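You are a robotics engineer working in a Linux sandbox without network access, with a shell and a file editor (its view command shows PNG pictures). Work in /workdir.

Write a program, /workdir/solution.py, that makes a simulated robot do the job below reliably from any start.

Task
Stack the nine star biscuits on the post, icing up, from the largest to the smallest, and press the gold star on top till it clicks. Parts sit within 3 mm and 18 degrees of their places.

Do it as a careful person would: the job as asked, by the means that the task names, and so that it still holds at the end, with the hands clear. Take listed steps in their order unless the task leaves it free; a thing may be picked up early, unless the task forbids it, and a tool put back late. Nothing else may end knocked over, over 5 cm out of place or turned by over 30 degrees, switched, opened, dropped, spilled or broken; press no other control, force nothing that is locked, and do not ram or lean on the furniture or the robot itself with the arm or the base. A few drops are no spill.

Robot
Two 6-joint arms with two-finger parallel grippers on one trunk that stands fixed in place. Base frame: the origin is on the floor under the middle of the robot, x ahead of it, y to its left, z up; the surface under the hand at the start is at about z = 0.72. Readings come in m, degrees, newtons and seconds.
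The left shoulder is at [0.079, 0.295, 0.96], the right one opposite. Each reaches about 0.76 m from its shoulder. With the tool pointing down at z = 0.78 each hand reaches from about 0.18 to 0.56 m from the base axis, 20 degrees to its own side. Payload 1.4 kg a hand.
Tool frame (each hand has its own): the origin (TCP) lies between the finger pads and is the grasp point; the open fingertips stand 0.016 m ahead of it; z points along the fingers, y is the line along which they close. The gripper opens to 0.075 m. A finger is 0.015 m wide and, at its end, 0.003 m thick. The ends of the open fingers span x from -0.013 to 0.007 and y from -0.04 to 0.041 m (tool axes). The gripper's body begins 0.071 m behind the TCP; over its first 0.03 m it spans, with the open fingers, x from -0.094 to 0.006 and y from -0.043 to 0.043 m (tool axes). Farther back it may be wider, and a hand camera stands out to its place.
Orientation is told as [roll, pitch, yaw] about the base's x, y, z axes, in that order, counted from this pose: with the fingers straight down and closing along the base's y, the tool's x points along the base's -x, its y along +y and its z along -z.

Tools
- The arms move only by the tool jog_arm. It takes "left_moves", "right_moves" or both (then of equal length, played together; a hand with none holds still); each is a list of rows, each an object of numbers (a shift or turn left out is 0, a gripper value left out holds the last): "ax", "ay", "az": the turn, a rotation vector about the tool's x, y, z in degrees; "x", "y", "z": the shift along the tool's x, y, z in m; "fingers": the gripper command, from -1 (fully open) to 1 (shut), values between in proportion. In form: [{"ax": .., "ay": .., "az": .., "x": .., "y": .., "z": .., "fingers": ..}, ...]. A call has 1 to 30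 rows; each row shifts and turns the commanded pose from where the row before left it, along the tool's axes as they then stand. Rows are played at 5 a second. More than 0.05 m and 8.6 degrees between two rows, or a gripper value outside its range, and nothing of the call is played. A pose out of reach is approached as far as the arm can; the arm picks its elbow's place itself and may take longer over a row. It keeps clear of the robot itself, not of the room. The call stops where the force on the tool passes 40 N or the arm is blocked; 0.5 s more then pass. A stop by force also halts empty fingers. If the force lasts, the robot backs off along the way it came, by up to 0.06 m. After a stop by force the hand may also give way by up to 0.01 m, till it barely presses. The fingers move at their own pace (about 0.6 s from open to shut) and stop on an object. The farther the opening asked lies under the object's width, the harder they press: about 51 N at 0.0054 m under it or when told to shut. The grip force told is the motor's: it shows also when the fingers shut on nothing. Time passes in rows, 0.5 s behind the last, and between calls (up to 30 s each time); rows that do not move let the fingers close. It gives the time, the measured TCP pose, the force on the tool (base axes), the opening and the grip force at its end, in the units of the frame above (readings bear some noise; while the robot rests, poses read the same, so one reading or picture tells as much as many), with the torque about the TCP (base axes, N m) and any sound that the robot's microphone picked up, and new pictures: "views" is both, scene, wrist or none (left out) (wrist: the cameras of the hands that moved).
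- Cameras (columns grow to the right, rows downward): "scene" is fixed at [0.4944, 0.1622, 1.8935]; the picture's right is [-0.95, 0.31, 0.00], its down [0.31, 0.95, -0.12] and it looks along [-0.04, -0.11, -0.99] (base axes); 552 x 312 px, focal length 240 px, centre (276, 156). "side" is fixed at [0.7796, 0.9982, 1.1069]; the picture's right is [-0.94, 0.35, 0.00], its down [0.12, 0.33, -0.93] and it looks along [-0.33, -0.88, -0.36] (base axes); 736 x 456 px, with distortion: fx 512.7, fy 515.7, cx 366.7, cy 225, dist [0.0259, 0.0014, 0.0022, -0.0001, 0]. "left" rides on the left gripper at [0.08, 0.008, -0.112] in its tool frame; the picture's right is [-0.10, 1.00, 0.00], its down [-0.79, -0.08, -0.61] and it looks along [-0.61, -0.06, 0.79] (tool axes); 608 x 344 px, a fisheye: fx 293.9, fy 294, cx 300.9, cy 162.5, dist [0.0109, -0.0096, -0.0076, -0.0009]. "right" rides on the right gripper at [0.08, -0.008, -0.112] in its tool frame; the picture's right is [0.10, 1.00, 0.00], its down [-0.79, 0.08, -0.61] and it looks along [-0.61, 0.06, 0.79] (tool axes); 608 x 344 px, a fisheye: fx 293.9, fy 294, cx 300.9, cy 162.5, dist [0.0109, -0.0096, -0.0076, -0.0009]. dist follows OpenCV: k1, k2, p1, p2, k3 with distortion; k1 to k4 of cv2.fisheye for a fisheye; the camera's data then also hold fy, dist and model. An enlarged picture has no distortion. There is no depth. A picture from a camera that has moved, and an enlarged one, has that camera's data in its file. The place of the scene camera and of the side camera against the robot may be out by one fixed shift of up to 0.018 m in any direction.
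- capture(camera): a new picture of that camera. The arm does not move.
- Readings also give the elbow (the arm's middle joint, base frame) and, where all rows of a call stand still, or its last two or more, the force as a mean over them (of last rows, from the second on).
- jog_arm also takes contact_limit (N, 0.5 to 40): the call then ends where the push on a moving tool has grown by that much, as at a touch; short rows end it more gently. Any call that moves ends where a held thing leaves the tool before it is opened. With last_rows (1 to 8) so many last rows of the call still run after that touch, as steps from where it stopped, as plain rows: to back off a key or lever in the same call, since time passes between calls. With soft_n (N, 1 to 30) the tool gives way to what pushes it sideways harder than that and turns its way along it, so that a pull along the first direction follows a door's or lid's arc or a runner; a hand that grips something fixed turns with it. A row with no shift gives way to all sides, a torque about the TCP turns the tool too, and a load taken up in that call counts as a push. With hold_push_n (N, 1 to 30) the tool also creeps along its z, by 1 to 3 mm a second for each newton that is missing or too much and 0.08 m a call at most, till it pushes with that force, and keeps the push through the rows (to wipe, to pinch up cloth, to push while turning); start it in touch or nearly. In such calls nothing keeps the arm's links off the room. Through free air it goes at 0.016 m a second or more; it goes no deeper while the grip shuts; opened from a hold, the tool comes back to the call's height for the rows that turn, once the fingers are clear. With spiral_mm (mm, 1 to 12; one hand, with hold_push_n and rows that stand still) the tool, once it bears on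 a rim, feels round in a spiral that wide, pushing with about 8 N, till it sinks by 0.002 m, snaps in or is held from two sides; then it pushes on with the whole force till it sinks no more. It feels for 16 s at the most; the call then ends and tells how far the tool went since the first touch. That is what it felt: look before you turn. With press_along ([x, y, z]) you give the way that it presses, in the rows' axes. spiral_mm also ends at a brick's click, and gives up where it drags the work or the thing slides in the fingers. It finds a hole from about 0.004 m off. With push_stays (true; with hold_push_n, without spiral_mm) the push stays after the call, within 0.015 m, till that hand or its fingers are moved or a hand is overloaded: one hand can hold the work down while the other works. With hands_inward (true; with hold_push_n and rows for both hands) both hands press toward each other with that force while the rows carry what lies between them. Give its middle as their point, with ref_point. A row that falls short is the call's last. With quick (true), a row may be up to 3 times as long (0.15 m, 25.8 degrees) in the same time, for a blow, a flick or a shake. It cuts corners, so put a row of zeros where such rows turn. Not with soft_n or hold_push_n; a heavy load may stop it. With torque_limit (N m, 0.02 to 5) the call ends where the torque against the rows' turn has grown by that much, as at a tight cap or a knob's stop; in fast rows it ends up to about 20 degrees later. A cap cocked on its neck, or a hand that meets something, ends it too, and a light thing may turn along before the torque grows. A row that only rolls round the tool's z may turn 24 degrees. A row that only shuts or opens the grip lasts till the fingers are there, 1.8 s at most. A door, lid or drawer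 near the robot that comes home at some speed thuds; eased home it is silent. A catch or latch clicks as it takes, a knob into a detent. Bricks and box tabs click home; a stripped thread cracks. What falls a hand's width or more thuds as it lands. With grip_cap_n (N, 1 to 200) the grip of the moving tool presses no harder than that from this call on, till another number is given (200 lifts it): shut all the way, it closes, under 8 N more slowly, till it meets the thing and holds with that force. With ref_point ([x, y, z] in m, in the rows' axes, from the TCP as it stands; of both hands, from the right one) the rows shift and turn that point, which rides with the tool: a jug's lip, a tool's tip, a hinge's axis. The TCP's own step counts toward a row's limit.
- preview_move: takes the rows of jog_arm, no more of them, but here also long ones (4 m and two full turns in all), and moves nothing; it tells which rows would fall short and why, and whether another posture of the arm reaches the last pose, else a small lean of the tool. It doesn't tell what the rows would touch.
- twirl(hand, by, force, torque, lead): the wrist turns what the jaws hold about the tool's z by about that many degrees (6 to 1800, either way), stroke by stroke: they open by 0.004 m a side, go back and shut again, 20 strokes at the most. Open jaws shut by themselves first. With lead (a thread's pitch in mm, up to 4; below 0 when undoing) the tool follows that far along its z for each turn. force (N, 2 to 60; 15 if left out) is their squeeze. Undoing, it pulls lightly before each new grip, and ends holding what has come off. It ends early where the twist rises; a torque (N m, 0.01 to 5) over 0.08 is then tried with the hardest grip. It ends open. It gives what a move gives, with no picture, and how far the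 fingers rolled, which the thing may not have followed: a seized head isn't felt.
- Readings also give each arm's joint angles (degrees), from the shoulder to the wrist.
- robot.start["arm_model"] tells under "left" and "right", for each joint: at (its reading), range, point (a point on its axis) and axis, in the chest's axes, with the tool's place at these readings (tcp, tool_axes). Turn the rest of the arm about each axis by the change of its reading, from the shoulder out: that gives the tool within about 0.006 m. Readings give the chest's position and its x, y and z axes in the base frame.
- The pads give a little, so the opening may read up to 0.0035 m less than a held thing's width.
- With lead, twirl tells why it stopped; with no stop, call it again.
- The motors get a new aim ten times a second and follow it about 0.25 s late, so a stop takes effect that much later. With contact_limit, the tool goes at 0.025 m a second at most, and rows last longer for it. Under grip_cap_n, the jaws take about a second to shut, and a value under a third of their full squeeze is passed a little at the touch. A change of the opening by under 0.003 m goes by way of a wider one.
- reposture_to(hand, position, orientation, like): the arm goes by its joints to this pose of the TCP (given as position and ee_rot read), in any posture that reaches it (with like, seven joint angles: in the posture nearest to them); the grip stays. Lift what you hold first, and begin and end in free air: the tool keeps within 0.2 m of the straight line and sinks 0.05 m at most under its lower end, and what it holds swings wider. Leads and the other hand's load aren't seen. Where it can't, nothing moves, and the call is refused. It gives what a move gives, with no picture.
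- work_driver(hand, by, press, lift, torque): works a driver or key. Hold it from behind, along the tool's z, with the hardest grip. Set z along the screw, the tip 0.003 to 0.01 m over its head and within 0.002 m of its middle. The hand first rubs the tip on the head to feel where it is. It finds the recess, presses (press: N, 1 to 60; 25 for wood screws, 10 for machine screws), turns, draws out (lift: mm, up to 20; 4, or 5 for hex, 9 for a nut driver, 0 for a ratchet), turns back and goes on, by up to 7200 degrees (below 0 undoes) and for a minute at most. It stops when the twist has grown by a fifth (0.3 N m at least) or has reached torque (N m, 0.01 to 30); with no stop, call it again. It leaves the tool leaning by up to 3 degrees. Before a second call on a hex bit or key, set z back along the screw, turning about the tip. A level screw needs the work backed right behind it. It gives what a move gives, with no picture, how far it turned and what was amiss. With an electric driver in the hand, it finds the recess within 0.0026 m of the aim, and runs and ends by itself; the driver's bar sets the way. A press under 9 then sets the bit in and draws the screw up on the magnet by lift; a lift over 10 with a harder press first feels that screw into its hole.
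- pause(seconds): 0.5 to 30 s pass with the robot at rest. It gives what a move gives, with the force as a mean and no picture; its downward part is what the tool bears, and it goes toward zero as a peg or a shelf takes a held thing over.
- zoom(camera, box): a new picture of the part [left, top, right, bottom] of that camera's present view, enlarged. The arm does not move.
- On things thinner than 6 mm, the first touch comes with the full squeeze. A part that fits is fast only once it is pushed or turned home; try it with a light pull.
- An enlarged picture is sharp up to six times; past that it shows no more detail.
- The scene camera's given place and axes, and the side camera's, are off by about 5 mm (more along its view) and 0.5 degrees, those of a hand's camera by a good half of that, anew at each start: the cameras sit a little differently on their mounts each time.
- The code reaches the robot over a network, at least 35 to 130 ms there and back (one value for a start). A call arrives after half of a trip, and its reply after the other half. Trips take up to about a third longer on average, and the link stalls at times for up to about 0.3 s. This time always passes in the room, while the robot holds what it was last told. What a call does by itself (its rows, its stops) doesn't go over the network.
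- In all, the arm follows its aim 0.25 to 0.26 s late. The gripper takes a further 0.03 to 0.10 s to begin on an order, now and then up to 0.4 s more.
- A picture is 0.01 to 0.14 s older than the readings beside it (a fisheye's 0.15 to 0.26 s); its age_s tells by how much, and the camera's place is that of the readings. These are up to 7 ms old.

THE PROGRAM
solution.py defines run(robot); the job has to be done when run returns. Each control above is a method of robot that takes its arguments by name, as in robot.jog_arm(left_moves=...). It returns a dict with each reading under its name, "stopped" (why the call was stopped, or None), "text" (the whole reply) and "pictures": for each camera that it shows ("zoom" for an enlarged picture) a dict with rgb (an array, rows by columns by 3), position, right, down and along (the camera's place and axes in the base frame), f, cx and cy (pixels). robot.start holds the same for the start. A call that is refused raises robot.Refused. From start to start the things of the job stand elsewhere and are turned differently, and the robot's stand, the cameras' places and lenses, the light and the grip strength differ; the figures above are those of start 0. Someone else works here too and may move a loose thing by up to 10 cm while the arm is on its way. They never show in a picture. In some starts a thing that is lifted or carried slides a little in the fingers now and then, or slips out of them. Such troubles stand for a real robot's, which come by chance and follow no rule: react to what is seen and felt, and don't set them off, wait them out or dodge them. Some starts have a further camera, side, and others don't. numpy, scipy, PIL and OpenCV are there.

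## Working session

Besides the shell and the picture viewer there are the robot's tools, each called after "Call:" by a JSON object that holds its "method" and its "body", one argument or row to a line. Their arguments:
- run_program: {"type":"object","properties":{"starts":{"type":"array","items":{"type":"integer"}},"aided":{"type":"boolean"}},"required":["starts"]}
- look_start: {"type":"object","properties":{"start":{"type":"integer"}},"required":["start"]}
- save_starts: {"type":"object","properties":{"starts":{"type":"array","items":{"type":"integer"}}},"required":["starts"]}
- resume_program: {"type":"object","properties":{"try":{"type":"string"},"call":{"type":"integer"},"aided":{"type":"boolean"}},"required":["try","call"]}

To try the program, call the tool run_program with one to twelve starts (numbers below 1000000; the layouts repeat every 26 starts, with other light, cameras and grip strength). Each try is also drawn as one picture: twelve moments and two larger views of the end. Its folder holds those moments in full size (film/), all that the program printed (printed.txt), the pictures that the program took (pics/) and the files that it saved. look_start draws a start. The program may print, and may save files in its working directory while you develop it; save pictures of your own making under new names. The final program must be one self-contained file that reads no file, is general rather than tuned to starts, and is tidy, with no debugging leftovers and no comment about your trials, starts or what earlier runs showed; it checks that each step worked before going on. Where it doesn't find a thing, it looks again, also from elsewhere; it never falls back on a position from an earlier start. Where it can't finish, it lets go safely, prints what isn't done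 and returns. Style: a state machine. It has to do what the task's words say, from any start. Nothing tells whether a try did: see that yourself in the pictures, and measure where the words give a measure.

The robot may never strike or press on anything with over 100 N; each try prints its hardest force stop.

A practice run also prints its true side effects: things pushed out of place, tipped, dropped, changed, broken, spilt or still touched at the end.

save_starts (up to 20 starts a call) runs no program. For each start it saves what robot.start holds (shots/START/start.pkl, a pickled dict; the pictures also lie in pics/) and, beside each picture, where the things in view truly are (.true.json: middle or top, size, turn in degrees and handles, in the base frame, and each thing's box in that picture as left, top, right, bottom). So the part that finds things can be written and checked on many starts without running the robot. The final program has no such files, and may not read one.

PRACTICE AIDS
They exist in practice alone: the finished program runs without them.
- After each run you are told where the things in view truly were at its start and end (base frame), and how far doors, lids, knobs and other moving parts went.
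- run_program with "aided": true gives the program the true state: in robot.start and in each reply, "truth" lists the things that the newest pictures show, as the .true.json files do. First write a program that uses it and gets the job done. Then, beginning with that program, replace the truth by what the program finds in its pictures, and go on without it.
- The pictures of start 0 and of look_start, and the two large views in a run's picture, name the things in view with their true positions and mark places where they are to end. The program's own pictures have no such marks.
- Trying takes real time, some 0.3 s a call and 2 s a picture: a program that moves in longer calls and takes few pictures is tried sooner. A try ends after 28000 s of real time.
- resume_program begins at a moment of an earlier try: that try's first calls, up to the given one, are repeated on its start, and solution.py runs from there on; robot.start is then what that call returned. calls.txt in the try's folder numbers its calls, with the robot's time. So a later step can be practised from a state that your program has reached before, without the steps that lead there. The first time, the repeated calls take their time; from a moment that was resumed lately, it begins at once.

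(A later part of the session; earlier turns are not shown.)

```bash
cd /workdir; cat src/a_head.py src/b_parts.py src/d_arm.py
```

```text
"""Stacks nine star biscuits on the hexagonal post and presses the gold star on top.

The overhead camera finds the parts. Every grasp and every fit is then guided by the hand's own
camera, which fits models of the parts to enlarged pictures, so that the errors of the arm's
readings drop out. `Job` is the state machine. Lengths are in metres, angles in degrees.
"""
import itertools
from collections import namedtuple

import cv2
import numpy as np
from scipy import ndimage
from scipy.spatial.transform import Rotation

UP = np.array([0.0, 0.0, 1.0])
TOOL_DOWN = np.diag([-1.0, 1.0, -1.0])


# ---------------------------------------------------------------- geometry

def spin(vector):
    """The rotation matrix of a rotation vector given in degrees."""
    return cv2.Rodrigues(np.radians(np.asarray(vector, float)))[0]


def turn_of(matrix):
    """The rotation vector of a matrix, in degrees."""
    return np.degrees(Rotation.from_matrix(matrix).as_rotvec())


def heading(azimuth):
    return np.array([np.cos(np.radians(azimuth)), np.sin(np.radians(azimuth)), 0.0])


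def azimuth_of(vector):
    return float(np.degrees(np.arctan2(vector[1], vector[0])))


def wrap(angle, period=360.0):
    return (angle + period / 2) % period - period / 2


def length(vector):
    return float(np.linalg.norm(vector))


def aligning(axis, other=UP):
    """The least rotation that brings an axis along another."""
    normal = np.cross(axis, other)
    return spin(normal / max(length(normal), 1e-12) * np.degrees(np.arctan2(length(normal), axis @ other)))


class Pose:
    """A rigid placement; `a @ b` chains two of them."""

    def __init__(self, p=(0, 0, 0), rot=np.eye(3)):
        self.p, self.rot = np.array(p, float), np.array(rot, float)

    @staticmethod
    def flat(p, yaw=0.0):
        return Pose(p, spin(UP * yaw))

    def __matmul__(self, other):
        return Pose(self.rot @ other.p + self.p, self.rot @ other.rot)

    def __call__(self, points):
        return np.asarray(points) @ self.rot.T + self.p

    def inverse(self):
        return Pose(-self.rot.T @ self.p, self.rot.T)

    def shifted(self, shift):
        return Pose(self.p + shift, self.rot)

    def toward(self, other, part):
        return Pose(self.p + part * (other.p - self.p), spin(part * turn_of(other.rot @ self.rot.T)) @ self.rot)

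    def angle_to(self, other):
        return length(turn_of(other.rot @ self.rot.T))

    @property
    def yaw(self):
        return azimuth_of((aligning(self.rot[:, 2]) @ self.rot)[:, 0])

    @property
    def tilt(self):
        return float(np.degrees(np.arccos(np.clip(self.rot[2, 2], -1, 1))))


def apart(one, other):
    """The level distance between two poses."""
    return length((one.p - other.p)[:2])


def ring(radius, z, count=24, start=0.0):
    angles = np.radians(start) + np.arange(count) * 2 * np.pi / count
    return np.c_[radius * np.cos(angles), radius * np.sin(angles), np.full(count, z)]


def lathe(profile, count=24):
    """The corners of a convex body of revolution from (radius, height) pairs."""
    return np.vstack([ring(radius, z, count) for radius, z in profile])


# ---------------------------------------------------------------- the parts

TABLE = 0.72
RIM = 0.009
COUNT = 9
THICK = 0.012
ICING_HOLE = 0.0084


def tip_radius(rank):
    """From a biscuit's middle to its tips; rank 0 is the largest."""
    return 0.0579 - 0.00414 * rank


def icing_star(rank):
    """The icing's corners. A biscuit's frame lies in the middle of the icing with x toward a tip."""
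    tips, notches = ring(0.05735 - 0.004155 * rank, 0.0, 6), ring(0.03075 - 0.002164 * rank, 0.0, 6, 30)
    return np.stack([tips, notches], axis=1).reshape(-1, 3)


def icing_edges(rank):
    """The straight edges of the icing, clear of the pearls."""
    tips, notches = icing_star(rank)[::2], icing_star(rank)[1::2]
    hole = ring(ICING_HOLE / np.cos(np.pi / 6), 0.0, 6, hole_turn(rank))
    clear = 0.15 + 0.035 * rank
    sides = [(tips[i], notches[i], clear, 0.92) for i in range(6)] + [(notches[i - 1], tips[i], 0.08, 1 - clear) for i in range(6)]
    sides += [(hole[i], hole[i - 1], 0.12, 0.88) for i in range(6)]
    return [(start + low * (end - start), start + high * (end - start)) for start, end, low, high in sides]


def hole_turn(rank):
    """The hole's corners point at tips and at notches by turns."""
    return 30.0 * (rank % 2)


def biscuit_shape(rank):
    """A biscuit's six points, each a convex piece."""
    radius = tip_radius(rank)
    notch = (0.56 * radius + 0.001) * heading(30)
    point = np.array([(0, 0), notch[:2], (radius - 0.0005, 0.0013), (radius - 0.0005, -0.0013), notch[:2] * (1, -1)])
    piece = np.vstack([np.c_[point, np.full(5, z)] for z in (0.0, -THICK)])
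    return [Pose.flat((0, 0, 0), 60 * i)(piece) for i in range(6)]


# The stand's frame lies on the table with x toward a corner of the post.
BASE_RADIUS, BASE_TOP, POST_RADIUS, POST_SHOULDER, POST_TOP = 0.056, 0.0165, 0.0069, 0.1232, 0.14
BASE_SHAPE = [lathe([(BASE_RADIUS, 0.002), (BASE_RADIUS, 0.0124), (0.0546, 0.0156), (0.0514, 0.017)], 64)]


def post_shape(foot):
    """The part of the post above a height: shaft with taper, and pin."""
    return [np.vstack([ring(POST_RADIUS, min(foot, POST_SHOULDER), 6), ring(POST_RADIUS, POST_SHOULDER, 6), ring(0.0032, 0.13, 6)]),
            lathe([(0.0032, 0.13), (0.0032, 0.138), (0.002, POST_TOP)], 16)]


def stack_top(count):
    """The height over the table of the stack with so many biscuits on it."""
    return BASE_TOP + count * THICK


def seat(rank):
    """A biscuit's place in the stand's frame."""
    return Pose.flat(UP * stack_top(rank + 1), -hole_turn(rank))


# The gold star's frame lies under its socket with x along the plate.
STAR_MIDDLE, STAR_HEIGHT, STAR_THICK, STAR_SEAT = 0.0258, 0.0456, 0.008, 0.128


def gold_star_shape():
    pieces = [lathe([(0.011, 0.0), (0.011, 0.0031), (0.0075, 0.0051)], 32), lathe([(0.0075, 0.001), (0.0075, 0.0164)])]
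    point = np.array([(0, 0), (0.0062, 0.0086), (0.0006, 0.0198), (-0.0006, 0.0198), (-0.0062, 0.0086)])
    piece = np.vstack([np.c_[point[:, 0], np.full(5, y), point[:, 1]] for y in (-STAR_THICK / 2, STAR_THICK / 2)])
    return pieces + [Pose(UP * STAR_MIDDLE, spin((0, 72 * i, 0)))(piece) for i in range(5)]


STAR_SHAPE = gold_star_shape()


# ---------------------------------------------------------------- the arms

FULL_OPENING = 0.075
FINGERTIP = np.array([0.0068, 0.0, 0.016])
FINGERTIP_SPREAD = 0.0034
PAD = np.array([0.0, 0.0, 0.006])
TRAVEL_HEIGHT = 0.935
ELBOW_STOP, ELBOW_PLANNED, ELBOW_EASY = 17.5, 22, 30
FRICTION = np.array([0.08, 0.32, 0.2, 0.22, 0.11, 0.1])     # how far each joint stays behind its command
READINESS = np.array([0.2, 0.09, 0.3, 1.5, 1.0, 1.5])       # how freely each joint is used for fine corrections


class Trouble(Exception):
    """A step did not work."""


def hand_pose(fingertips, azimuth, lean, roll=0.0):
    """The tool's pose with its fingertips at a place, leaning forward from straight down and rolled about its fingers."""
    rot = spin(UP * azimuth) @ spin((0, -lean, 0)) @ TOOL_DOWN @ spin(UP * roll)
    return Pose(fingertips - rot @ FINGERTIP, rot)


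def finger_shape(opening):
    """The two fingers as convex pieces in the tool's frame."""
    blade = np.array([(0.007, 0, 0.016), (-0.004, 0, 0.016), (0.007, 0.003, 0.016), (-0.004, 0.003, 0.016),
                      (0.007, 0, -0.045), (-0.06, 0, -0.04), (0.007, 0.022, -0.045), (-0.06, 0.022, -0.04)])
    return [(blade + (0, opening / 2, 0)) * (1, sign, 1) for sign in (1, -1)]


class Chain:
    """An arm's joints, from the robot's own model of it."""

    def __init__(self, start, side):
        model = start["arm_model"][side]
        chest = Pose(start["chest position"], np.array(start["chest axes"]).T)
        self.used = [i for i, axis in enumerate(model["axis"]) if np.any(axis)]
        self.zero = np.array(model["at"])[self.used]
        self.low, self.high = np.array(model["range"])[self.used].T
        self.points = chest(np.array(model["point"])[self.used])
        axes = np.array(model["axis"])[self.used] @ chest.rot.T
        self.axes = axes / np.linalg.norm(axes, axis=1)[:, None]
        self.tool = chest @ Pose(model["tcp"], Rotation.from_matrix(np.array(model["tool_axes"]).T).as_matrix())
        self.shoulder = self.points[0]
        upper, fore = self.points[2] - self.points[1], self.points[3] - self.points[2]
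        self.straight = self.zero[2] - np.degrees(np.arctan2(np.cross(upper, fore) @ self.axes[2], upper @ fore))

    def forward(self, joints):
        """The tool's pose, and each joint's point and axis."""
        rot, shift, points, axes = np.eye(3), np.zeros(3), [], []
        for point, axis, angle in zip(self.points, self.axes, joints - self.zero):
            points.append(rot @ point + shift)
            axes.append(rot @ axis)
            rot = rot @ spin(axis * angle)
            shift = points[-1] - rot @ point
        return Pose(shift, rot) @ self.tool, np.array(points), np.array(axes)

    def solve(self, pose, joints=None, bend=ELBOW_PLANNED):
        """The joint angles that give a pose with the elbow up and at least so far bent, or None."""
        if joints is None:
            joints = np.array([0.0, 30.0, 90.0, 20.0, 90.0, 0.0])
            swing = azimuth_of(pose.p - self.shoulder) - azimuth_of(self.points[3] - self.shoulder)
            joints[0] = self.zero[0] + wrap(swing) * self.axes[0, 2]
        low = np.maximum(self.low + 2, [-180, -180, self.straight + bend, -180, 15, -180])
        high = np.minimum(self.high - 2, [180, 180, 180, 180, 165, 180])
        for _ in range(25):
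            now, points, axes = self.forward(joints)
            error = np.r_[pose.p - now.p, 0.2 * cv2.Rodrigues(pose.rot @ now.rot.T)[0][:, 0]]
            if np.abs(error).max() < 1e-4:
                return joints
            slopes = np.vstack([np.cross(axes, now.p - points).T, 0.2 * axes.T])
            step = np.degrees(np.linalg.solve(slopes.T @ slopes + 1e-5 * np.eye(6), slopes.T @ error))
            joints, last = np.clip(joints + step * min(1.0, 30 / np.abs(step).max()), low, high), joints
            if np.abs(joints - last).max() < 0.1 * min(np.abs(step).max(), 10):
                break
        return None

    def strain(self, joints):
        """A cost that grows as joints near their ends and the elbow straightens."""
        room = np.minimum(joints - self.low, self.high - joints)
        return float((np.maximum(0, 1 - room / 20) ** 2).sum() + max(0, (self.straight + 45 - joints[2]) / 25) ** 2
                     + ((joints[4] - 90) / 60) ** 2)


class Arm:
    """One arm. `pose` is the tool's pose as read, turned by the error that its camera last showed."""

    def __init__(self, robot, side):
        self.robot, self.side = robot, side
        self.sign = 1 if side == "left" else -1
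        self.chain = Chain(robot.start, side)
        self.skew, self.floor = np.eye(3), TABLE + 0.008
        self.heard, self.parked = "", False
        self.note(robot.start)
        self.aim, self.drag = self.reading, np.zeros(6)
        self.lens = robot.start["pictures"][side]
        self.mount = self.reading.inverse() @ View(self.lens).pose

    def note(self, reply):
        def value(name):
            return np.array(reply[f"{self.side}_{name}"], float)
        self.reading = Pose(value("position"), Rotation.from_euler("xyz", value("ee_rot"), degrees=True).as_matrix() @ TOOL_DOWN)
        self.joints = value("joint angles")[self.chain.used]
        self.opening = float(value("opening"))
        self.heard += str(reply.get("heard") or "")

    @property
    def pose(self):
        return Pose(self.reading.p, self.skew @ self.reading.rot)

    def as_read(self, pose):
        return Pose(pose.p, self.skew.T @ pose.rot)

    def bearing(self, pose):
        return azimuth_of(pose.p - self.chain.shoulder)

    def distance(self, pose):
        return length((pose.p - self.chain.shoulder)[:2])

    def solve(self, pose, joints=None, bend=ELBOW_PLANNED):
        return self.chain.solve(self.as_read(pose), joints, bend)

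    def drawn_in(self, aim):
        """An aim brought so near that the elbow stays off its stop, beyond which the hand would plunge."""
        if self.distance(aim) > 0.42:
            for shift in np.arange(0.0, 0.05, 0.0015):
                nearer = aim.shifted(-shift * heading(self.bearing(aim)))
                if self.chain.solve(nearer, bend=ELBOW_STOP) is not None:
                    return nearer
        return aim

    def joints_for(self, aim):
        """The joint angles for a command, or the present ones if there are none."""
        for start in (self.joints, None):
            if (joints := self.chain.solve(aim, start, 2)) is not None:
                return joints
        return self.joints

    def play(self, rows):
        """Plays rows; tells why they stopped, if they did."""
        self.parked = False
        for first in range(0, len(rows), 30):
            reply = self.robot.jog_arm(**{f"{self.side}_moves": rows[first:first + 30]})
            self.note(reply)
            if reply["stopped"]:
                self.aim = self.reading
                return reply["stopped"]
        return None

    def follow(self, aims, rest=1):
        """Leads the commanded pose through poses that are given as they would be read; a stretched arm rests longer."""
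        rows = []
        for aim in map(self.drawn_in, aims):
            start = self.aim
            self.drag = np.clip(self.drag + self.joints_for(aim) - self.joints_for(start), -FRICTION, FRICTION)
            count = int(max(length(aim.p - start.p) / 0.049, start.angle_to(aim) / 8.4)) + 1
            for index in range(1, count + 1):
                between = start.toward(aim, index / count)
                step = self.aim.inverse() @ between
                rows.append(dict(zip(("x", "y", "z", "ax", "ay", "az"), map(float, (*step.p, *turn_of(step.rot))))))
                self.aim = between
        stretched = self.joints_for(self.aim)[2] < self.chain.straight + 40
        return self.play(rows + [{} for _ in range(rest * (1 + stretched))])

    def line(self, start, end, speed):
        """The rows' poses from one pose to another, swinging about the shoulder."""
        swings = [self.bearing(pose) for pose in (start, end)]
        first, last = (Pose.flat(self.chain.shoulder, swing).inverse() @ pose for swing, pose in zip(swings, (start, end)))
        swing = wrap(swings[1] - swings[0])
        way = np.hypot(length(last.p - first.p), np.radians(swing) * max(first.p[0], last.p[0]))
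        elbow = np.radians(abs(self.joints_for(end)[2] - self.joints_for(start)[2]))
        count = int(max(way / speed, 0.26 * elbow / speed, (first.angle_to(last) + abs(swing) / 2) / 40) * 5) + 1
        return [Pose.flat(self.chain.shoulder, swings[0] + swing * part) @ first.toward(last, part)
                for part in np.arange(1, count + 1) / count]

    def turned(self, turn):
        """The command that turns the joints by some angles; those that turn back have friction to overcome."""
        extra = (FRICTION * np.sign(turn) - self.drag) * np.clip(np.abs(turn) / 0.15 - 0.3, 0, 1)
        return self.chain.forward(self.joints_for(self.aim) + turn + extra)[0]

    def with_lag(self, pose):
        """The command that would bring the tool to a pose if the arm lagged as it does now."""
        lag = self.aim.rot @ self.reading.rot.T
        aim = Pose(pose.p + self.aim.p - self.reading.p, lag @ self.as_read(pose).rot)
        joints = self.chain.solve(aim, self.joints, 2)
        return aim if joints is None else self.turned(joints - self.joints_for(self.aim))

    def nudged(self, goal, point):
        """The command that closes a small gap at a point of the tool, mostly by the wrist, whose friction matters least."""
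        now, points, axes = self.chain.forward(self.joints)
        slopes = np.vstack([np.radians(np.cross(axes, now(point) - points).T) / 0.0005, axes.T])
        error = np.r_[(goal(point) - self.pose(point)) / 0.0005, turn_of(goal.rot @ self.pose.rot.T)]
        return self.turned(np.linalg.solve(slopes.T @ slopes + np.diag(READINESS ** -2.0), slopes.T @ error))

    def slide(self, goal, speed=0.1, rest=1):
        """Goes straight to a pose near by; tells why it stopped, if it did."""
        return self.follow(self.line(self.aim, self.with_lag(goal), speed), rest)

    def raised(self, pose):
        """A pose lifted to the travelling height, and drawn in or pushed out as far as the reach demands."""
        outward = heading(self.bearing(pose))
        for shift in (0.0, -0.02, -0.04, 0.02, -0.06, 0.04, -0.09):
            high = pose.shifted(UP * max(0.0, TRAVEL_HEIGHT - pose.p[2]) + shift * outward)
            if self.solve(high, bend=ELBOW_EASY) is not None:
                return high
        return pose.shifted(UP * max(0.0, TRAVEL_HEIGHT - pose.p[2]))

    def travel(self, goal, speed=0.22):
        """Goes to a pose above everything on the table, or straight if it is close."""
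        if self.solve(goal) is None:
            raise Trouble(f"the {self.side} arm cannot reach there")
        close = length((goal.p - self.pose.p)[:2]) < 0.04 and self.pose.angle_to(goal) < 20
        sag = UP * np.clip(self.aim.p[2] - self.reading.p[2], 0.003, 0.012)
        aims = [self.aim]
        for corner in [goal] if close else [self.raised(self.pose), self.raised(goal), goal]:
            corner = self.as_read(corner).shifted(sag)
            if length(corner.p - aims[-1].p) > 0.002 or corner.angle_to(aims[-1]) > 1:
                aims += self.line(aims[-1], corner, speed / 2 if close else speed)
        stopped = self.follow(aims[1:], 2)
        if stopped or length(self.pose.p - goal.p) > 0.04:
            self.aim = self.reading
            raise Trouble(f"the {self.side} arm did not get there: {stopped}")

    def reach(self, goal, speed, within, tries, point=FINGERTIP):
        """Slides to a pose and closes the gap that friction leaves at a point, without bearing on anything hard; gives the gap."""
        stopped, start = self.slide(goal, speed), self.aim.p
        for attempt in range(tries):
            aim = self.nudged(goal, point)
            there = length(goal(point) - self.pose(point)) < within * (1 + attempt / 5) and self.pose.angle_to(goal) < 2.0
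            if stopped or there or length(aim.p - start) > 0.025:
                break
            stopped = self.follow([aim])
        return length(goal(point) - self.pose(point))

    def relax(self):
        """Stops bearing on anything."""
        self.follow([self.reading], 2)

    def set_opening(self, opening):
        """Moves the fingers and waits till they rest."""
        rows = [{"fingers": float(np.clip(1 - 2 * opening / FULL_OPENING, -1, 1))}, {}]
        for _ in range(3):
            last = self.opening
            self.play(rows)
            if abs(self.opening - opening) < 0.0008 or abs(self.opening - last) < 0.0005:
                break
            rows = [{}]

    def park(self):
        """Goes out of the other arm's way and out of the overhead camera's view of the table."""
        if not self.parked:
            self.travel(hand_pose(np.array([0.10, 0.55 * self.sign, 0.97]), 80 * self.sign, 20))
            self.parked = True

    def look(self, point, radius):
        """An enlarged picture of a ball round a point, from the hand's camera."""
        camera = self.pose @ self.mount
        wide = View(self.lens, camera)
        half = np.clip(wide.f * np.arctan(radius / length(point - camera.p)), 45, wide.size.min() / 2)
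        box = wide.box(wide.project(point)[0], half)
        return View(self.robot.zoom(camera=self.side, box=box)["pictures"]["zoom"], camera)

    def fingers_in(self, view):
        return hulls_of(view, self.pose, finger_shape(self.opening))

    def level_by(self, seen, height=0.0):
        """Takes a thing that stands level at a height over the table as the measure of the readings; gives its pose anew."""
        in_tool = self.pose.inverse() @ seen
        self.skew = aligning(seen.rot[:, 2]) @ self.skew
        self.floor = (self.pose @ in_tool).p[2] - height
        return self.pose @ in_tool

    def calibrate(self):
        """Finds where the camera truly sits on the hand, from the fingertips in its picture."""
        view = self.look(self.pose(FINGERTIP), 0.06)
        light = view.colours.light
        rays = []
        for sign in (1, -1):
            expected = view.project(self.pose(FINGERTIP + (0, sign * (self.opening + FINGERTIP_SPREAD) / 2, 0)))[0]
            left, top = np.maximum(np.round(expected - 50).astype(int), 0)
            patch = light[top:top + 130, left:left + 100]
            dark, bright = np.percentile(patch[-25:], 5), np.median(patch[:15])
            finger = [blob for blob in blobs(patch < (dark + bright) / 2, 200) if blob[:, 1].max() > len(patch) - 1]
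            if len(finger) != 1 or finger[0][:, 1].min() < 2 or bright < 1.8 * dark:
                return False
            highest = finger[0][:, 1].min()
            tip = finger[0][finger[0][:, 1] < highest + 3, 0].mean() + left, highest + top - 0.5
            rays.append(view.rays(tip)[0] @ self.pose.rot)
        rays = [ray / ray[2] for ray in rays]
        depth = (self.opening + FINGERTIP_SPREAD) / (rays[0][1] - rays[1][1])
        place = FINGERTIP - depth * (rays[0] + rays[1]) / 2
        if length(place - self.mount.p) > 0.015:
            return False
        self.mount = Pose(place, self.mount.rot)
        return True
```

```bash
cd /workdir; cat src/h_job.py
```

```text
# ---------------------------------------------------------------- the job

TRIES = 14


class Job:
    """The state machine: each state does one step, checks it and gives the next state."""

    def __init__(self, robot):
        self.robot, self.table = robot, Table()
        self.arms = [Arm(robot, side) for side in ("left", "right")]
        self.way = Way(self.arms[0], 0.0, 0.0)
        self.part = None        # the part that is due, as the table lists it
        self.held = None        # its pose in the tool's frame while it is held
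        self.origin = None      # the way it was taken and the hand's pose then
        self.released = False   # it was let go on the post and has yet to be seen there
        self.tries, self.pulls = 0, 0

    @property
    def arm(self):
        return self.way.arm

    @property
    def at_star(self):
        return self.table.count == COUNT

    @property
    def name(self):
        return "the gold star" if self.at_star else f"biscuit {self.table.count + 1}"

    def run(self):
        state = self.prepare
        while state:
            try:
                state = state()
            except (Trouble, self.robot.Refused) as trouble:
                print(f"{state.__name__}: {trouble}")
                self.tries += 1
                if state in (self.give_up, self.leave):
                    state = self.leave if state == self.give_up else None
                else:
                    state = self.recover if self.tries < TRIES else self.give_up

    def take(self, way):
        """Gives the table to the arm of a way."""
        if way is None:
            raise Trouble(f"{self.name} is out of reach")
        for arm in self.arms:
            if arm is not way.arm:
                arm.park()
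        self.way = way

    # Finding one's way

    def prepare(self):
        """Measures where each hand's camera sits."""
        for arm in self.arms:
            arm.set_opening(FULL_OPENING)
            for reach, lean in ((0.5, 55), (0.42, 30), (0.56, 62)):
                arm.travel(hand_pose(np.array([reach, 0.3 * arm.sign, 0.95]), 0, lean))
                if arm.calibrate():
                    break
            arm.park()
        return self.survey

    def survey(self):
        """Looks at the table from overhead, with the arms out of the way."""
        for arm in self.arms:
            arm.park()
        self.table.survey(self.robot)
        return self.inspect if self.table.stand else self.search

    def search(self):
        """Looks over the table with the hands' cameras for what the overhead camera does not show."""
        table = self.table
        for arm, (azimuth, reach) in itertools.product(self.arms, ((-35, 0.3), (0, 0.24), (30, 0.26), (10, 0.46), (-22, 0.48))):
            self.take(Way(arm, azimuth * arm.sign, 0))
            place = arm.chain.shoulder * (1, 1, 0) + reach * heading(self.way.azimuth)
            arm.set_opening(0.0)
            arm.travel(hand_pose(place + UP * 0.95, self.way.azimuth, 0))
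            table.take_missing(arm.look(place + 0.12 * heading(self.way.azimuth) + UP * TABLE, 0.3))
            if table.stand and table.next_part():
                return self.inspect
        self.tries += 3
        raise Trouble(f"{self.name if table.stand else 'the stand'} is nowhere to be seen")

    def lookout(self):
        """The hand's pose from which its camera sees the top of the stack and the post."""
        azimuth, lean = self.way.azimuth, self.way.lean
        camera = (hand_pose(np.zeros(3), 0, lean) @ self.arm.mount).p
        height = POST_TOP + (0.055 if self.at_star else 0.04)
        radius = tip_radius(max(self.table.count - 1, 0))
        away = (height + camera[2] - stack_top(self.table.count)) * np.tan(np.radians(min(lean + 7, 68))) + 0.8 * radius
        back = np.clip(away + camera[0], 0.04, 0.16)
        return hand_pose(self.table.stand.p + UP * height - back * heading(azimuth), azimuth, lean)

    def look_at_stand(self):
        return self.arm.look(self.table.stand(UP * 0.1), 0.15)

    def see_post_yaw(self):
        arm, table = self.arm, self.table
        view = arm.look(table.stand(UP * 0.03), 0.03)
        yaw = post_yaw(view, table.stand, arm.fingers_in(view))
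        if yaw is not None:
            table.stand = Pose.flat(table.stand.p, yaw)

    def inspect(self):
        """Looks at the stand from near by, and counts whether a biscuit that was let go lies on it."""
        table = self.table
        arm = min(self.arms, key=lambda arm: arm.distance(table.stand))
        self.take(Way(arm, arm.bearing(table.stand) + (0, 25, -25)[self.tries // 2 % 3], 30))
        arm.travel(self.lookout())
        view = self.look_at_stand()
        counts = [table.count] + [table.count + 1] * (self.released and not self.at_star)
        fits = {count: fit_stand(view, count, table.stand, 0.05, arm.fingers_in(view)) for count in counts}
        count = max(counts, key=lambda count: sum(fits[count].shares) if fits[count] else 0)
        if fits[count] is None:
            table.stand = table.stand if table.count else None
            raise Trouble("the stand is not where it was seen")
        table.stand = arm.level_by(fits[count].pose)
        if count > table.count:
            self.count_in()
        if table.count == 0:
            self.see_post_yaw()
        return self.verify if self.released and self.at_star and table.star() is None else self.choose

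    def choose(self):
        """Turns to the next part."""
        table = self.table
        self.part, self.tries = table.next_part(), self.tries + 1
        if self.tries > TRIES:
            return self.give_up
        if self.part is None:
            return self.search if table.fresh else self.survey
        table.fresh = False
        way = None if self.at_star else way_to_biscuit(table, self.part, self.arms, self.arm)
        self.take(way or way_to_look(table, self.part, self.arms))
        self.part.pose.p[2] = self.arm.floor + (0.0 if self.at_star else THICK)
        return self.approach if way else self.scout

    def scout(self):
        """Looks from near by at a part for which the overhead camera shows no way."""
        self.arm.travel(overlooking(self.part.pose, self.way))
        if self.at_star:
            self.arm.set_opening(STAR_OPENING)
            self.see_star(0.04, range(0, 180, 30))
            return self.approach_star
        self.see_biscuit(0.04)
        way = way_to_biscuit(self.table, self.part, [self.arm], self.arm)
        self.way = way or self.way
        return self.approach if way else self.pull

    # The biscuits

    def see_biscuit(self, reach, identify=False):
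        rank = self.table.count
        view = self.arm.look(self.part.pose.p, tip_radius(rank) + reach + 0.005)
        seen = find_biscuit(view, rank, self.part.pose, reach, self.arm.fingers_in(view))
        if seen is None or (identify and rank_of(view, rank, seen, self.arm.fingers_in(view)) != rank):
            raise Trouble(f"{self.name} is not where it was seen")
        self.part.pose = self.arm.level_by(seen, THICK)

    def approach(self):
        """Stops above the biscuit, makes sure of it and settles how to take it."""
        arm, expected = self.arm, self.part.pose
        arm.travel(before(in_hole(expected, self.way), self.way))
        self.see_biscuit(0.04, identify=True)
        way = way_to_biscuit(self.table, self.part, [arm], arm, self.way.azimuth)
        if way is None or self.tries >= TRIES:
            return self.choose
        settled = abs(way.azimuth - self.way.azimuth) <= 25 and apart(expected, self.part.pose) < 0.03
        self.way, self.tries = way, self.tries + (not settled)
        return self.pick if settled else self.approach

    def pull(self):
        """Hooks a far biscuit's hole with a fingertip and draws it nearer; each further pull slants more and bears down harder."""
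        arm = self.arm
        self.take(way := way_to_hook(self.table, self.part, arm))
        arm.set_opening(0.0)
        arm.travel(before(hooked(self.part.pose, way), way, 0.02, 0.055))
        self.see_biscuit(0.02)
        self.take(way := way_to_hook(self.table, self.part, arm))
        arm.reach(before(hooked(self.part.pose, way), way, 0.0, 0.022), 0.06, 0.003, 3)
        self.see_biscuit(0.01)
        hook, shift = hooked(self.part.pose, way), pull_for(self.table, self.part, way, min(25 * self.pulls, 45))
        arm.reach(hook, 0.03, 0.0012, 5)
        self.pulls += 1
        pressing = arm.aim.shifted(-UP * min(0.008 * self.pulls, 0.024))
        arm.follow([pressing] + arm.line(pressing, pressing.shifted(shift), 0.025))
        arm.relax()
        self.part.pose = self.part.pose.shifted(shift / 2)
        arm.reach(before(arm.pose, way, 0.005, 0.055), 0.08, 0.01, 2)
        self.see_biscuit(0.03)
        if way_to_biscuit(self.table, self.part, self.arms, arm) or self.pulls > 6:
            return self.choose
        return self.pull

    def pick(self):
        """Puts the shut fingertips in the hole and spreads them, which spares the brittle points."""
        arm, way = self.arm, self.way
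        arm.set_opening(0.0)
        arm.reach(before(in_hole(self.part.pose, way), way, 0.0, 0.016 + max(0, way.lean - 44) * 0.0015), 0.1, 0.003, 1)
        self.see_biscuit(0.01)
        grip = in_hole(self.part.pose, way)
        arm.reach(grip, 0.03, 0.0009, 5)
        arm.set_opening(HOLE_SPREAD)
        if not self.holding():
            self.let_go()
            raise Trouble(f"the fingertips missed the hole of {self.name}")
        self.held = grip.inverse() @ Pose.flat(self.part.pose.p - UP * 0.001, way.azimuth + hole_turn(self.table.count))
        self.origin, self.released = (way, grip), False
        arm.slide(before(arm.pose, way, 0.005, 0.025), 0.06, 0)
        return self.carry

    def holding(self):
        """Whether the fingers' opening is that of the grip on the part."""
        return 0.003 < self.arm.opening < 0.011 if self.at_star else 0.004 < self.arm.opening < HOLE_SPREAD - 0.0018

    def let_go(self):
        self.held = None
        self.arm.set_opening(STAR_OPENING if self.at_star else 0.002)

    def hand_for(self, height):
        """The hand's pose that holds the part level on the post's axis, a biscuit with its hole turned to suit."""
        yaw = (hand_pose(np.zeros(3), self.way.azimuth, self.way.lean, self.way.roll) @ self.held).yaw
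        if not self.at_star:
            yaw += wrap((self.table.stand @ seat(self.table.count)).yaw - yaw, 60)
        return Pose.flat(self.table.stand.p + UP * height, yaw) @ self.held.inverse()

    def see_held(self, view):
        """Finds how the part sits in the hand now; gives the outlines of both."""
        arm, rank = self.arm, self.table.count
        if not self.holding():
            raise Trouble(f"{self.name} slipped from the fingers")
        fingers, guess = arm.fingers_in(view), arm.pose @ self.held
        seen = find_star(view, guess, 0.0, fingers, turn_sway=0.3) if self.at_star else find_held_biscuit(view, rank, guess, fingers)
        if seen is not None:
            self.held = arm.pose.inverse() @ seen
        return fingers + hulls_of(view, arm.pose @ self.held, STAR_SHAPE if self.at_star else biscuit_shape(rank))

    def carry(self):
        """Brings the part to where the hand's camera sees it together with the stand."""
        arm, table, expected = self.arm, self.table, self.table.stand
        _, self.way = way_to_pin(table, self.way) if self.at_star else way_to_post(table, arm, self.way.lean)
        arm.travel(self.lookout(), 0.16)
        view = self.look_at_stand()
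        stand = find_stand(view, table.count, table.stand, 0.05, self.see_held(view))
        if stand is None:
            raise Trouble("the stand is not where it was seen")
        table.stand = arm.level_by(stand)
        if apart(table.stand, expected) > 0.035 and self.tries < TRIES:
            self.tries += 1
            return self.carry
        return self.crown if self.at_star else self.thread

    def thread(self):
        """Lowers the hole over the pin and lets the biscuit slide down the post."""
        arm, table = self.arm, self.table
        arm.slide(self.hand_for(POST_TOP + THICK + 0.01 + 0.6 * tip_radius(table.count)), rest=2)
        view = arm.look(table.stand(UP * (POST_TOP + 0.015)), 0.065)
        stand = find_pin(view, table.count, table.stand, self.see_held(view))
        if stand is None:
            raise Trouble("the pin is not under the biscuit")
        table.stand = Pose.flat(stand(UP * POST_TOP) - UP * POST_TOP, table.stand.yaw)
        for _ in range(4):
            arm.reach(self.hand_for(POST_TOP + THICK + 0.003), 0.06, 0.001, 4)
            view = arm.look(table.stand(UP * (POST_TOP - 0.005)), 0.06)
            aside = post_aside(view, table.count, table.stand, self.see_held(view))
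            if aside is None:
                raise Trouble("the post is not under the biscuit")
            table.stand = table.stand.shifted(aside)
            if apart(arm.pose @ self.held, table.stand) < 0.0018:
                break
        if arm.reach(self.hand_for(POST_TOP + 0.0055), 0.025, 0.0012, 5) > 0.003 or not self.holding():
            raise Trouble("the hole did not go over the pin")
        self.let_go()
        self.released = True
        return self.check

    def check(self):
        """Makes sure that the biscuit lies on the stack."""
        arm, table = self.arm, self.table
        arm.travel(self.lookout())
        view = self.look_at_stand()
        stand = find_stand(view, table.count + 1, table.stand, 0.015, arm.fingers_in(view))
        stand = stand and arm.level_by(stand)
        if stand is None or abs(stand.p[2] - table.stand.p[2]) > 0.006 or abs(wrap(stand.yaw - table.stand.yaw, 60)) > 24:
            raise Trouble(f"{self.name} does not lie on the stack")
        table.stand = stand
        self.count_in()
        return self.choose

    def count_in(self):
        table = self.table
        table.count, table.biscuits = table.count + 1, [patch for patch in table.biscuits if patch is not self.part]
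        table.shunned, self.released, self.tries, self.pulls = [], False, 0, 0

    # The gold star

    def see_star(self, reach, turns=(0,)):
        view = self.arm.look(self.part.pose(UP * 0.022), 0.03 + reach)
        seen = find_star(view, self.part.pose, reach, self.arm.fingers_in(view), turns)
        if seen is None or seen.tilt > 15:
            raise Trouble("the gold star does not stand where it was seen")
        self.part.pose = self.arm.level_by(seen)

    def approach_star(self):
        self.take(way := way_to_star(self.table, self.part, self.arms, self.arm))
        self.arm.travel(before(on_star(self.part.pose, way), way, 0.03, 0.04))
        self.arm.set_opening(STAR_OPENING)
        self.see_star(0.03)
        return self.pick_star

    def pick_star(self):
        """Takes the gold star by the flat sides of its plate."""
        arm, way = self.arm, self.way
        arm.reach(before(on_star(self.part.pose, way), way, 0.005, 0.008), 0.08, 0.003, 1)
        self.see_star(0.01, (0, -10, 10))
        if arm.reach(on_star(self.part.pose, way), 0.04, 0.001, 8) > 0.004:
            raise Trouble("the fingers did not get to the gold star")
        hand = arm.pose
        arm.set_opening(0.012)
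        arm.set_opening(0.0)
        if not self.holding():
            self.let_go()
            raise Trouble("the fingers did not take the gold star flat")
        self.held, self.origin, self.released = between_pads(self.part.pose, hand), (way, hand), False
        arm.slide(before(arm.pose, way, 0.01, 0.03), 0.06, 0)
        return self.carry

    def crown(self):
        """Brings the gold star's socket right over the pin."""
        arm, table = self.arm, self.table
        arm.slide(self.hand_for(POST_TOP + 0.025), rest=2)
        for _ in range(6):
            view = arm.look(table.stand(UP * POST_TOP), 0.045)
            hidden = self.see_held(view)
            stand = find_stand(view, COUNT, table.stand, 0.01, hidden) or find_pin(view, COUNT, table.stand, hidden)
            if stand is None:
                raise Trouble("the pin is not under the gold star")
            table.stand = arm.level_by(stand @ Pose(UP * POST_TOP), POST_TOP) @ Pose(-UP * POST_TOP)
            off = (arm.pose @ self.held).p - table.stand(UP * (POST_TOP + 0.005))
            if length(off[:2]) < 0.001 and abs(off[2]) < 0.004:
                break
            arm.reach(self.hand_for(POST_TOP + 0.005), 0.04, 0.0006, 4, self.held.p)
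        return self.press

    def press(self):
        """Presses the gold star down in small steps till it clicks."""
        arm, table = self.arm, self.table
        arm.heard, lag = "", arm.aim.p[2] - arm.reading.p[2]
        while not any(sound in arm.heard for sound in ("snap", "click")):
            height = (arm.pose @ self.held).p[2] - table.stand.p[2]
            pressed = lag - (arm.aim.p[2] - arm.reading.p[2])
            if pressed > (0.025 if height > POST_TOP - 0.004 else 0.06) or height < STAR_SEAT - 0.012 or not self.holding():
                raise Trouble("the gold star did not click")
            if arm.slide(self.hand_for(height - 0.003), 0.03):
                raise Trouble("the gold star did not go over the pin")
        arm.slide(self.hand_for(STAR_SEAT - 0.003), 0.03)
        arm.relax()
        self.let_go()
        self.released = True
        arm.slide(before(arm.pose, self.way, 0.03, 0.03), 0.06, 0)
        return self.verify

    def verify(self):
        """Makes sure that the gold star stands on the post by itself."""
        arm, table = self.arm, self.table
        self.way = self.way._replace(lean=min(self.way.lean, 45))
        arm.travel(self.lookout())
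        view = arm.look(table.stand(UP * POST_TOP), 0.05)
        seated = Pose.flat(table.stand(UP * STAR_SEAT), self.way.azimuth)
        star = find_star(view, seated, 0.01, arm.fingers_in(view), range(0, 180, 30))
        if star is None or star.tilt > 12 or apart(star, seated) > 0.012 or abs(star.p[2] - seated.p[2]) > 0.007:
            raise Trouble("the gold star does not show on the post")
        print("The nine biscuits are stacked and the gold star has clicked.")
        return self.leave

    # Setbacks and the end

    def back_off(self):
        """Lifts the hand straight up, with the part if it still holds it and else with nothing."""
        arm = self.arm
        if not arm.parked:
            arm.relax()
            if self.held and not self.holding():
                self.let_go()
            if arm.pose.p[2] < TRAVEL_HEIGHT - 0.01:
                arm.slide(arm.pose.shifted(UP * 0.03), 0.05)

    def recover(self):
        self.table.shunned.append(self.way)
        self.back_off()
        return self.relocate if self.held else self.survey

    def relocate(self):
        """Holds the part aside, over the table, while the overhead camera finds the stand again."""
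        arm, table = self.arm, self.table
        arm.travel(hand_pose(np.array([0.44, 0.45 * arm.sign, 0.94]), 22 * arm.sign, self.way.lean), 0.16)
        table.survey(self.robot, parts=False)
        return self.carry

    def give_up(self):
        """Says what is left to do and puts back what the hand holds."""
        stacked = self.table.count
        print(f"Not done: {stacked} of {COUNT} biscuits are stacked, and the gold star was not seen clicked on the post.")
        self.back_off()
        if self.held:
            self.way, hand = self.origin
            self.arm.travel(before(hand, self.way, 0.0, 0.04), 0.16)
            self.arm.reach(hand.shifted(UP * 0.001), 0.03, 0.002, 4)
            self.let_go()
        return self.leave

    def leave(self):
        for arm in self.arms:
            arm.park()


def run(robot):
    Job(robot).run()
```

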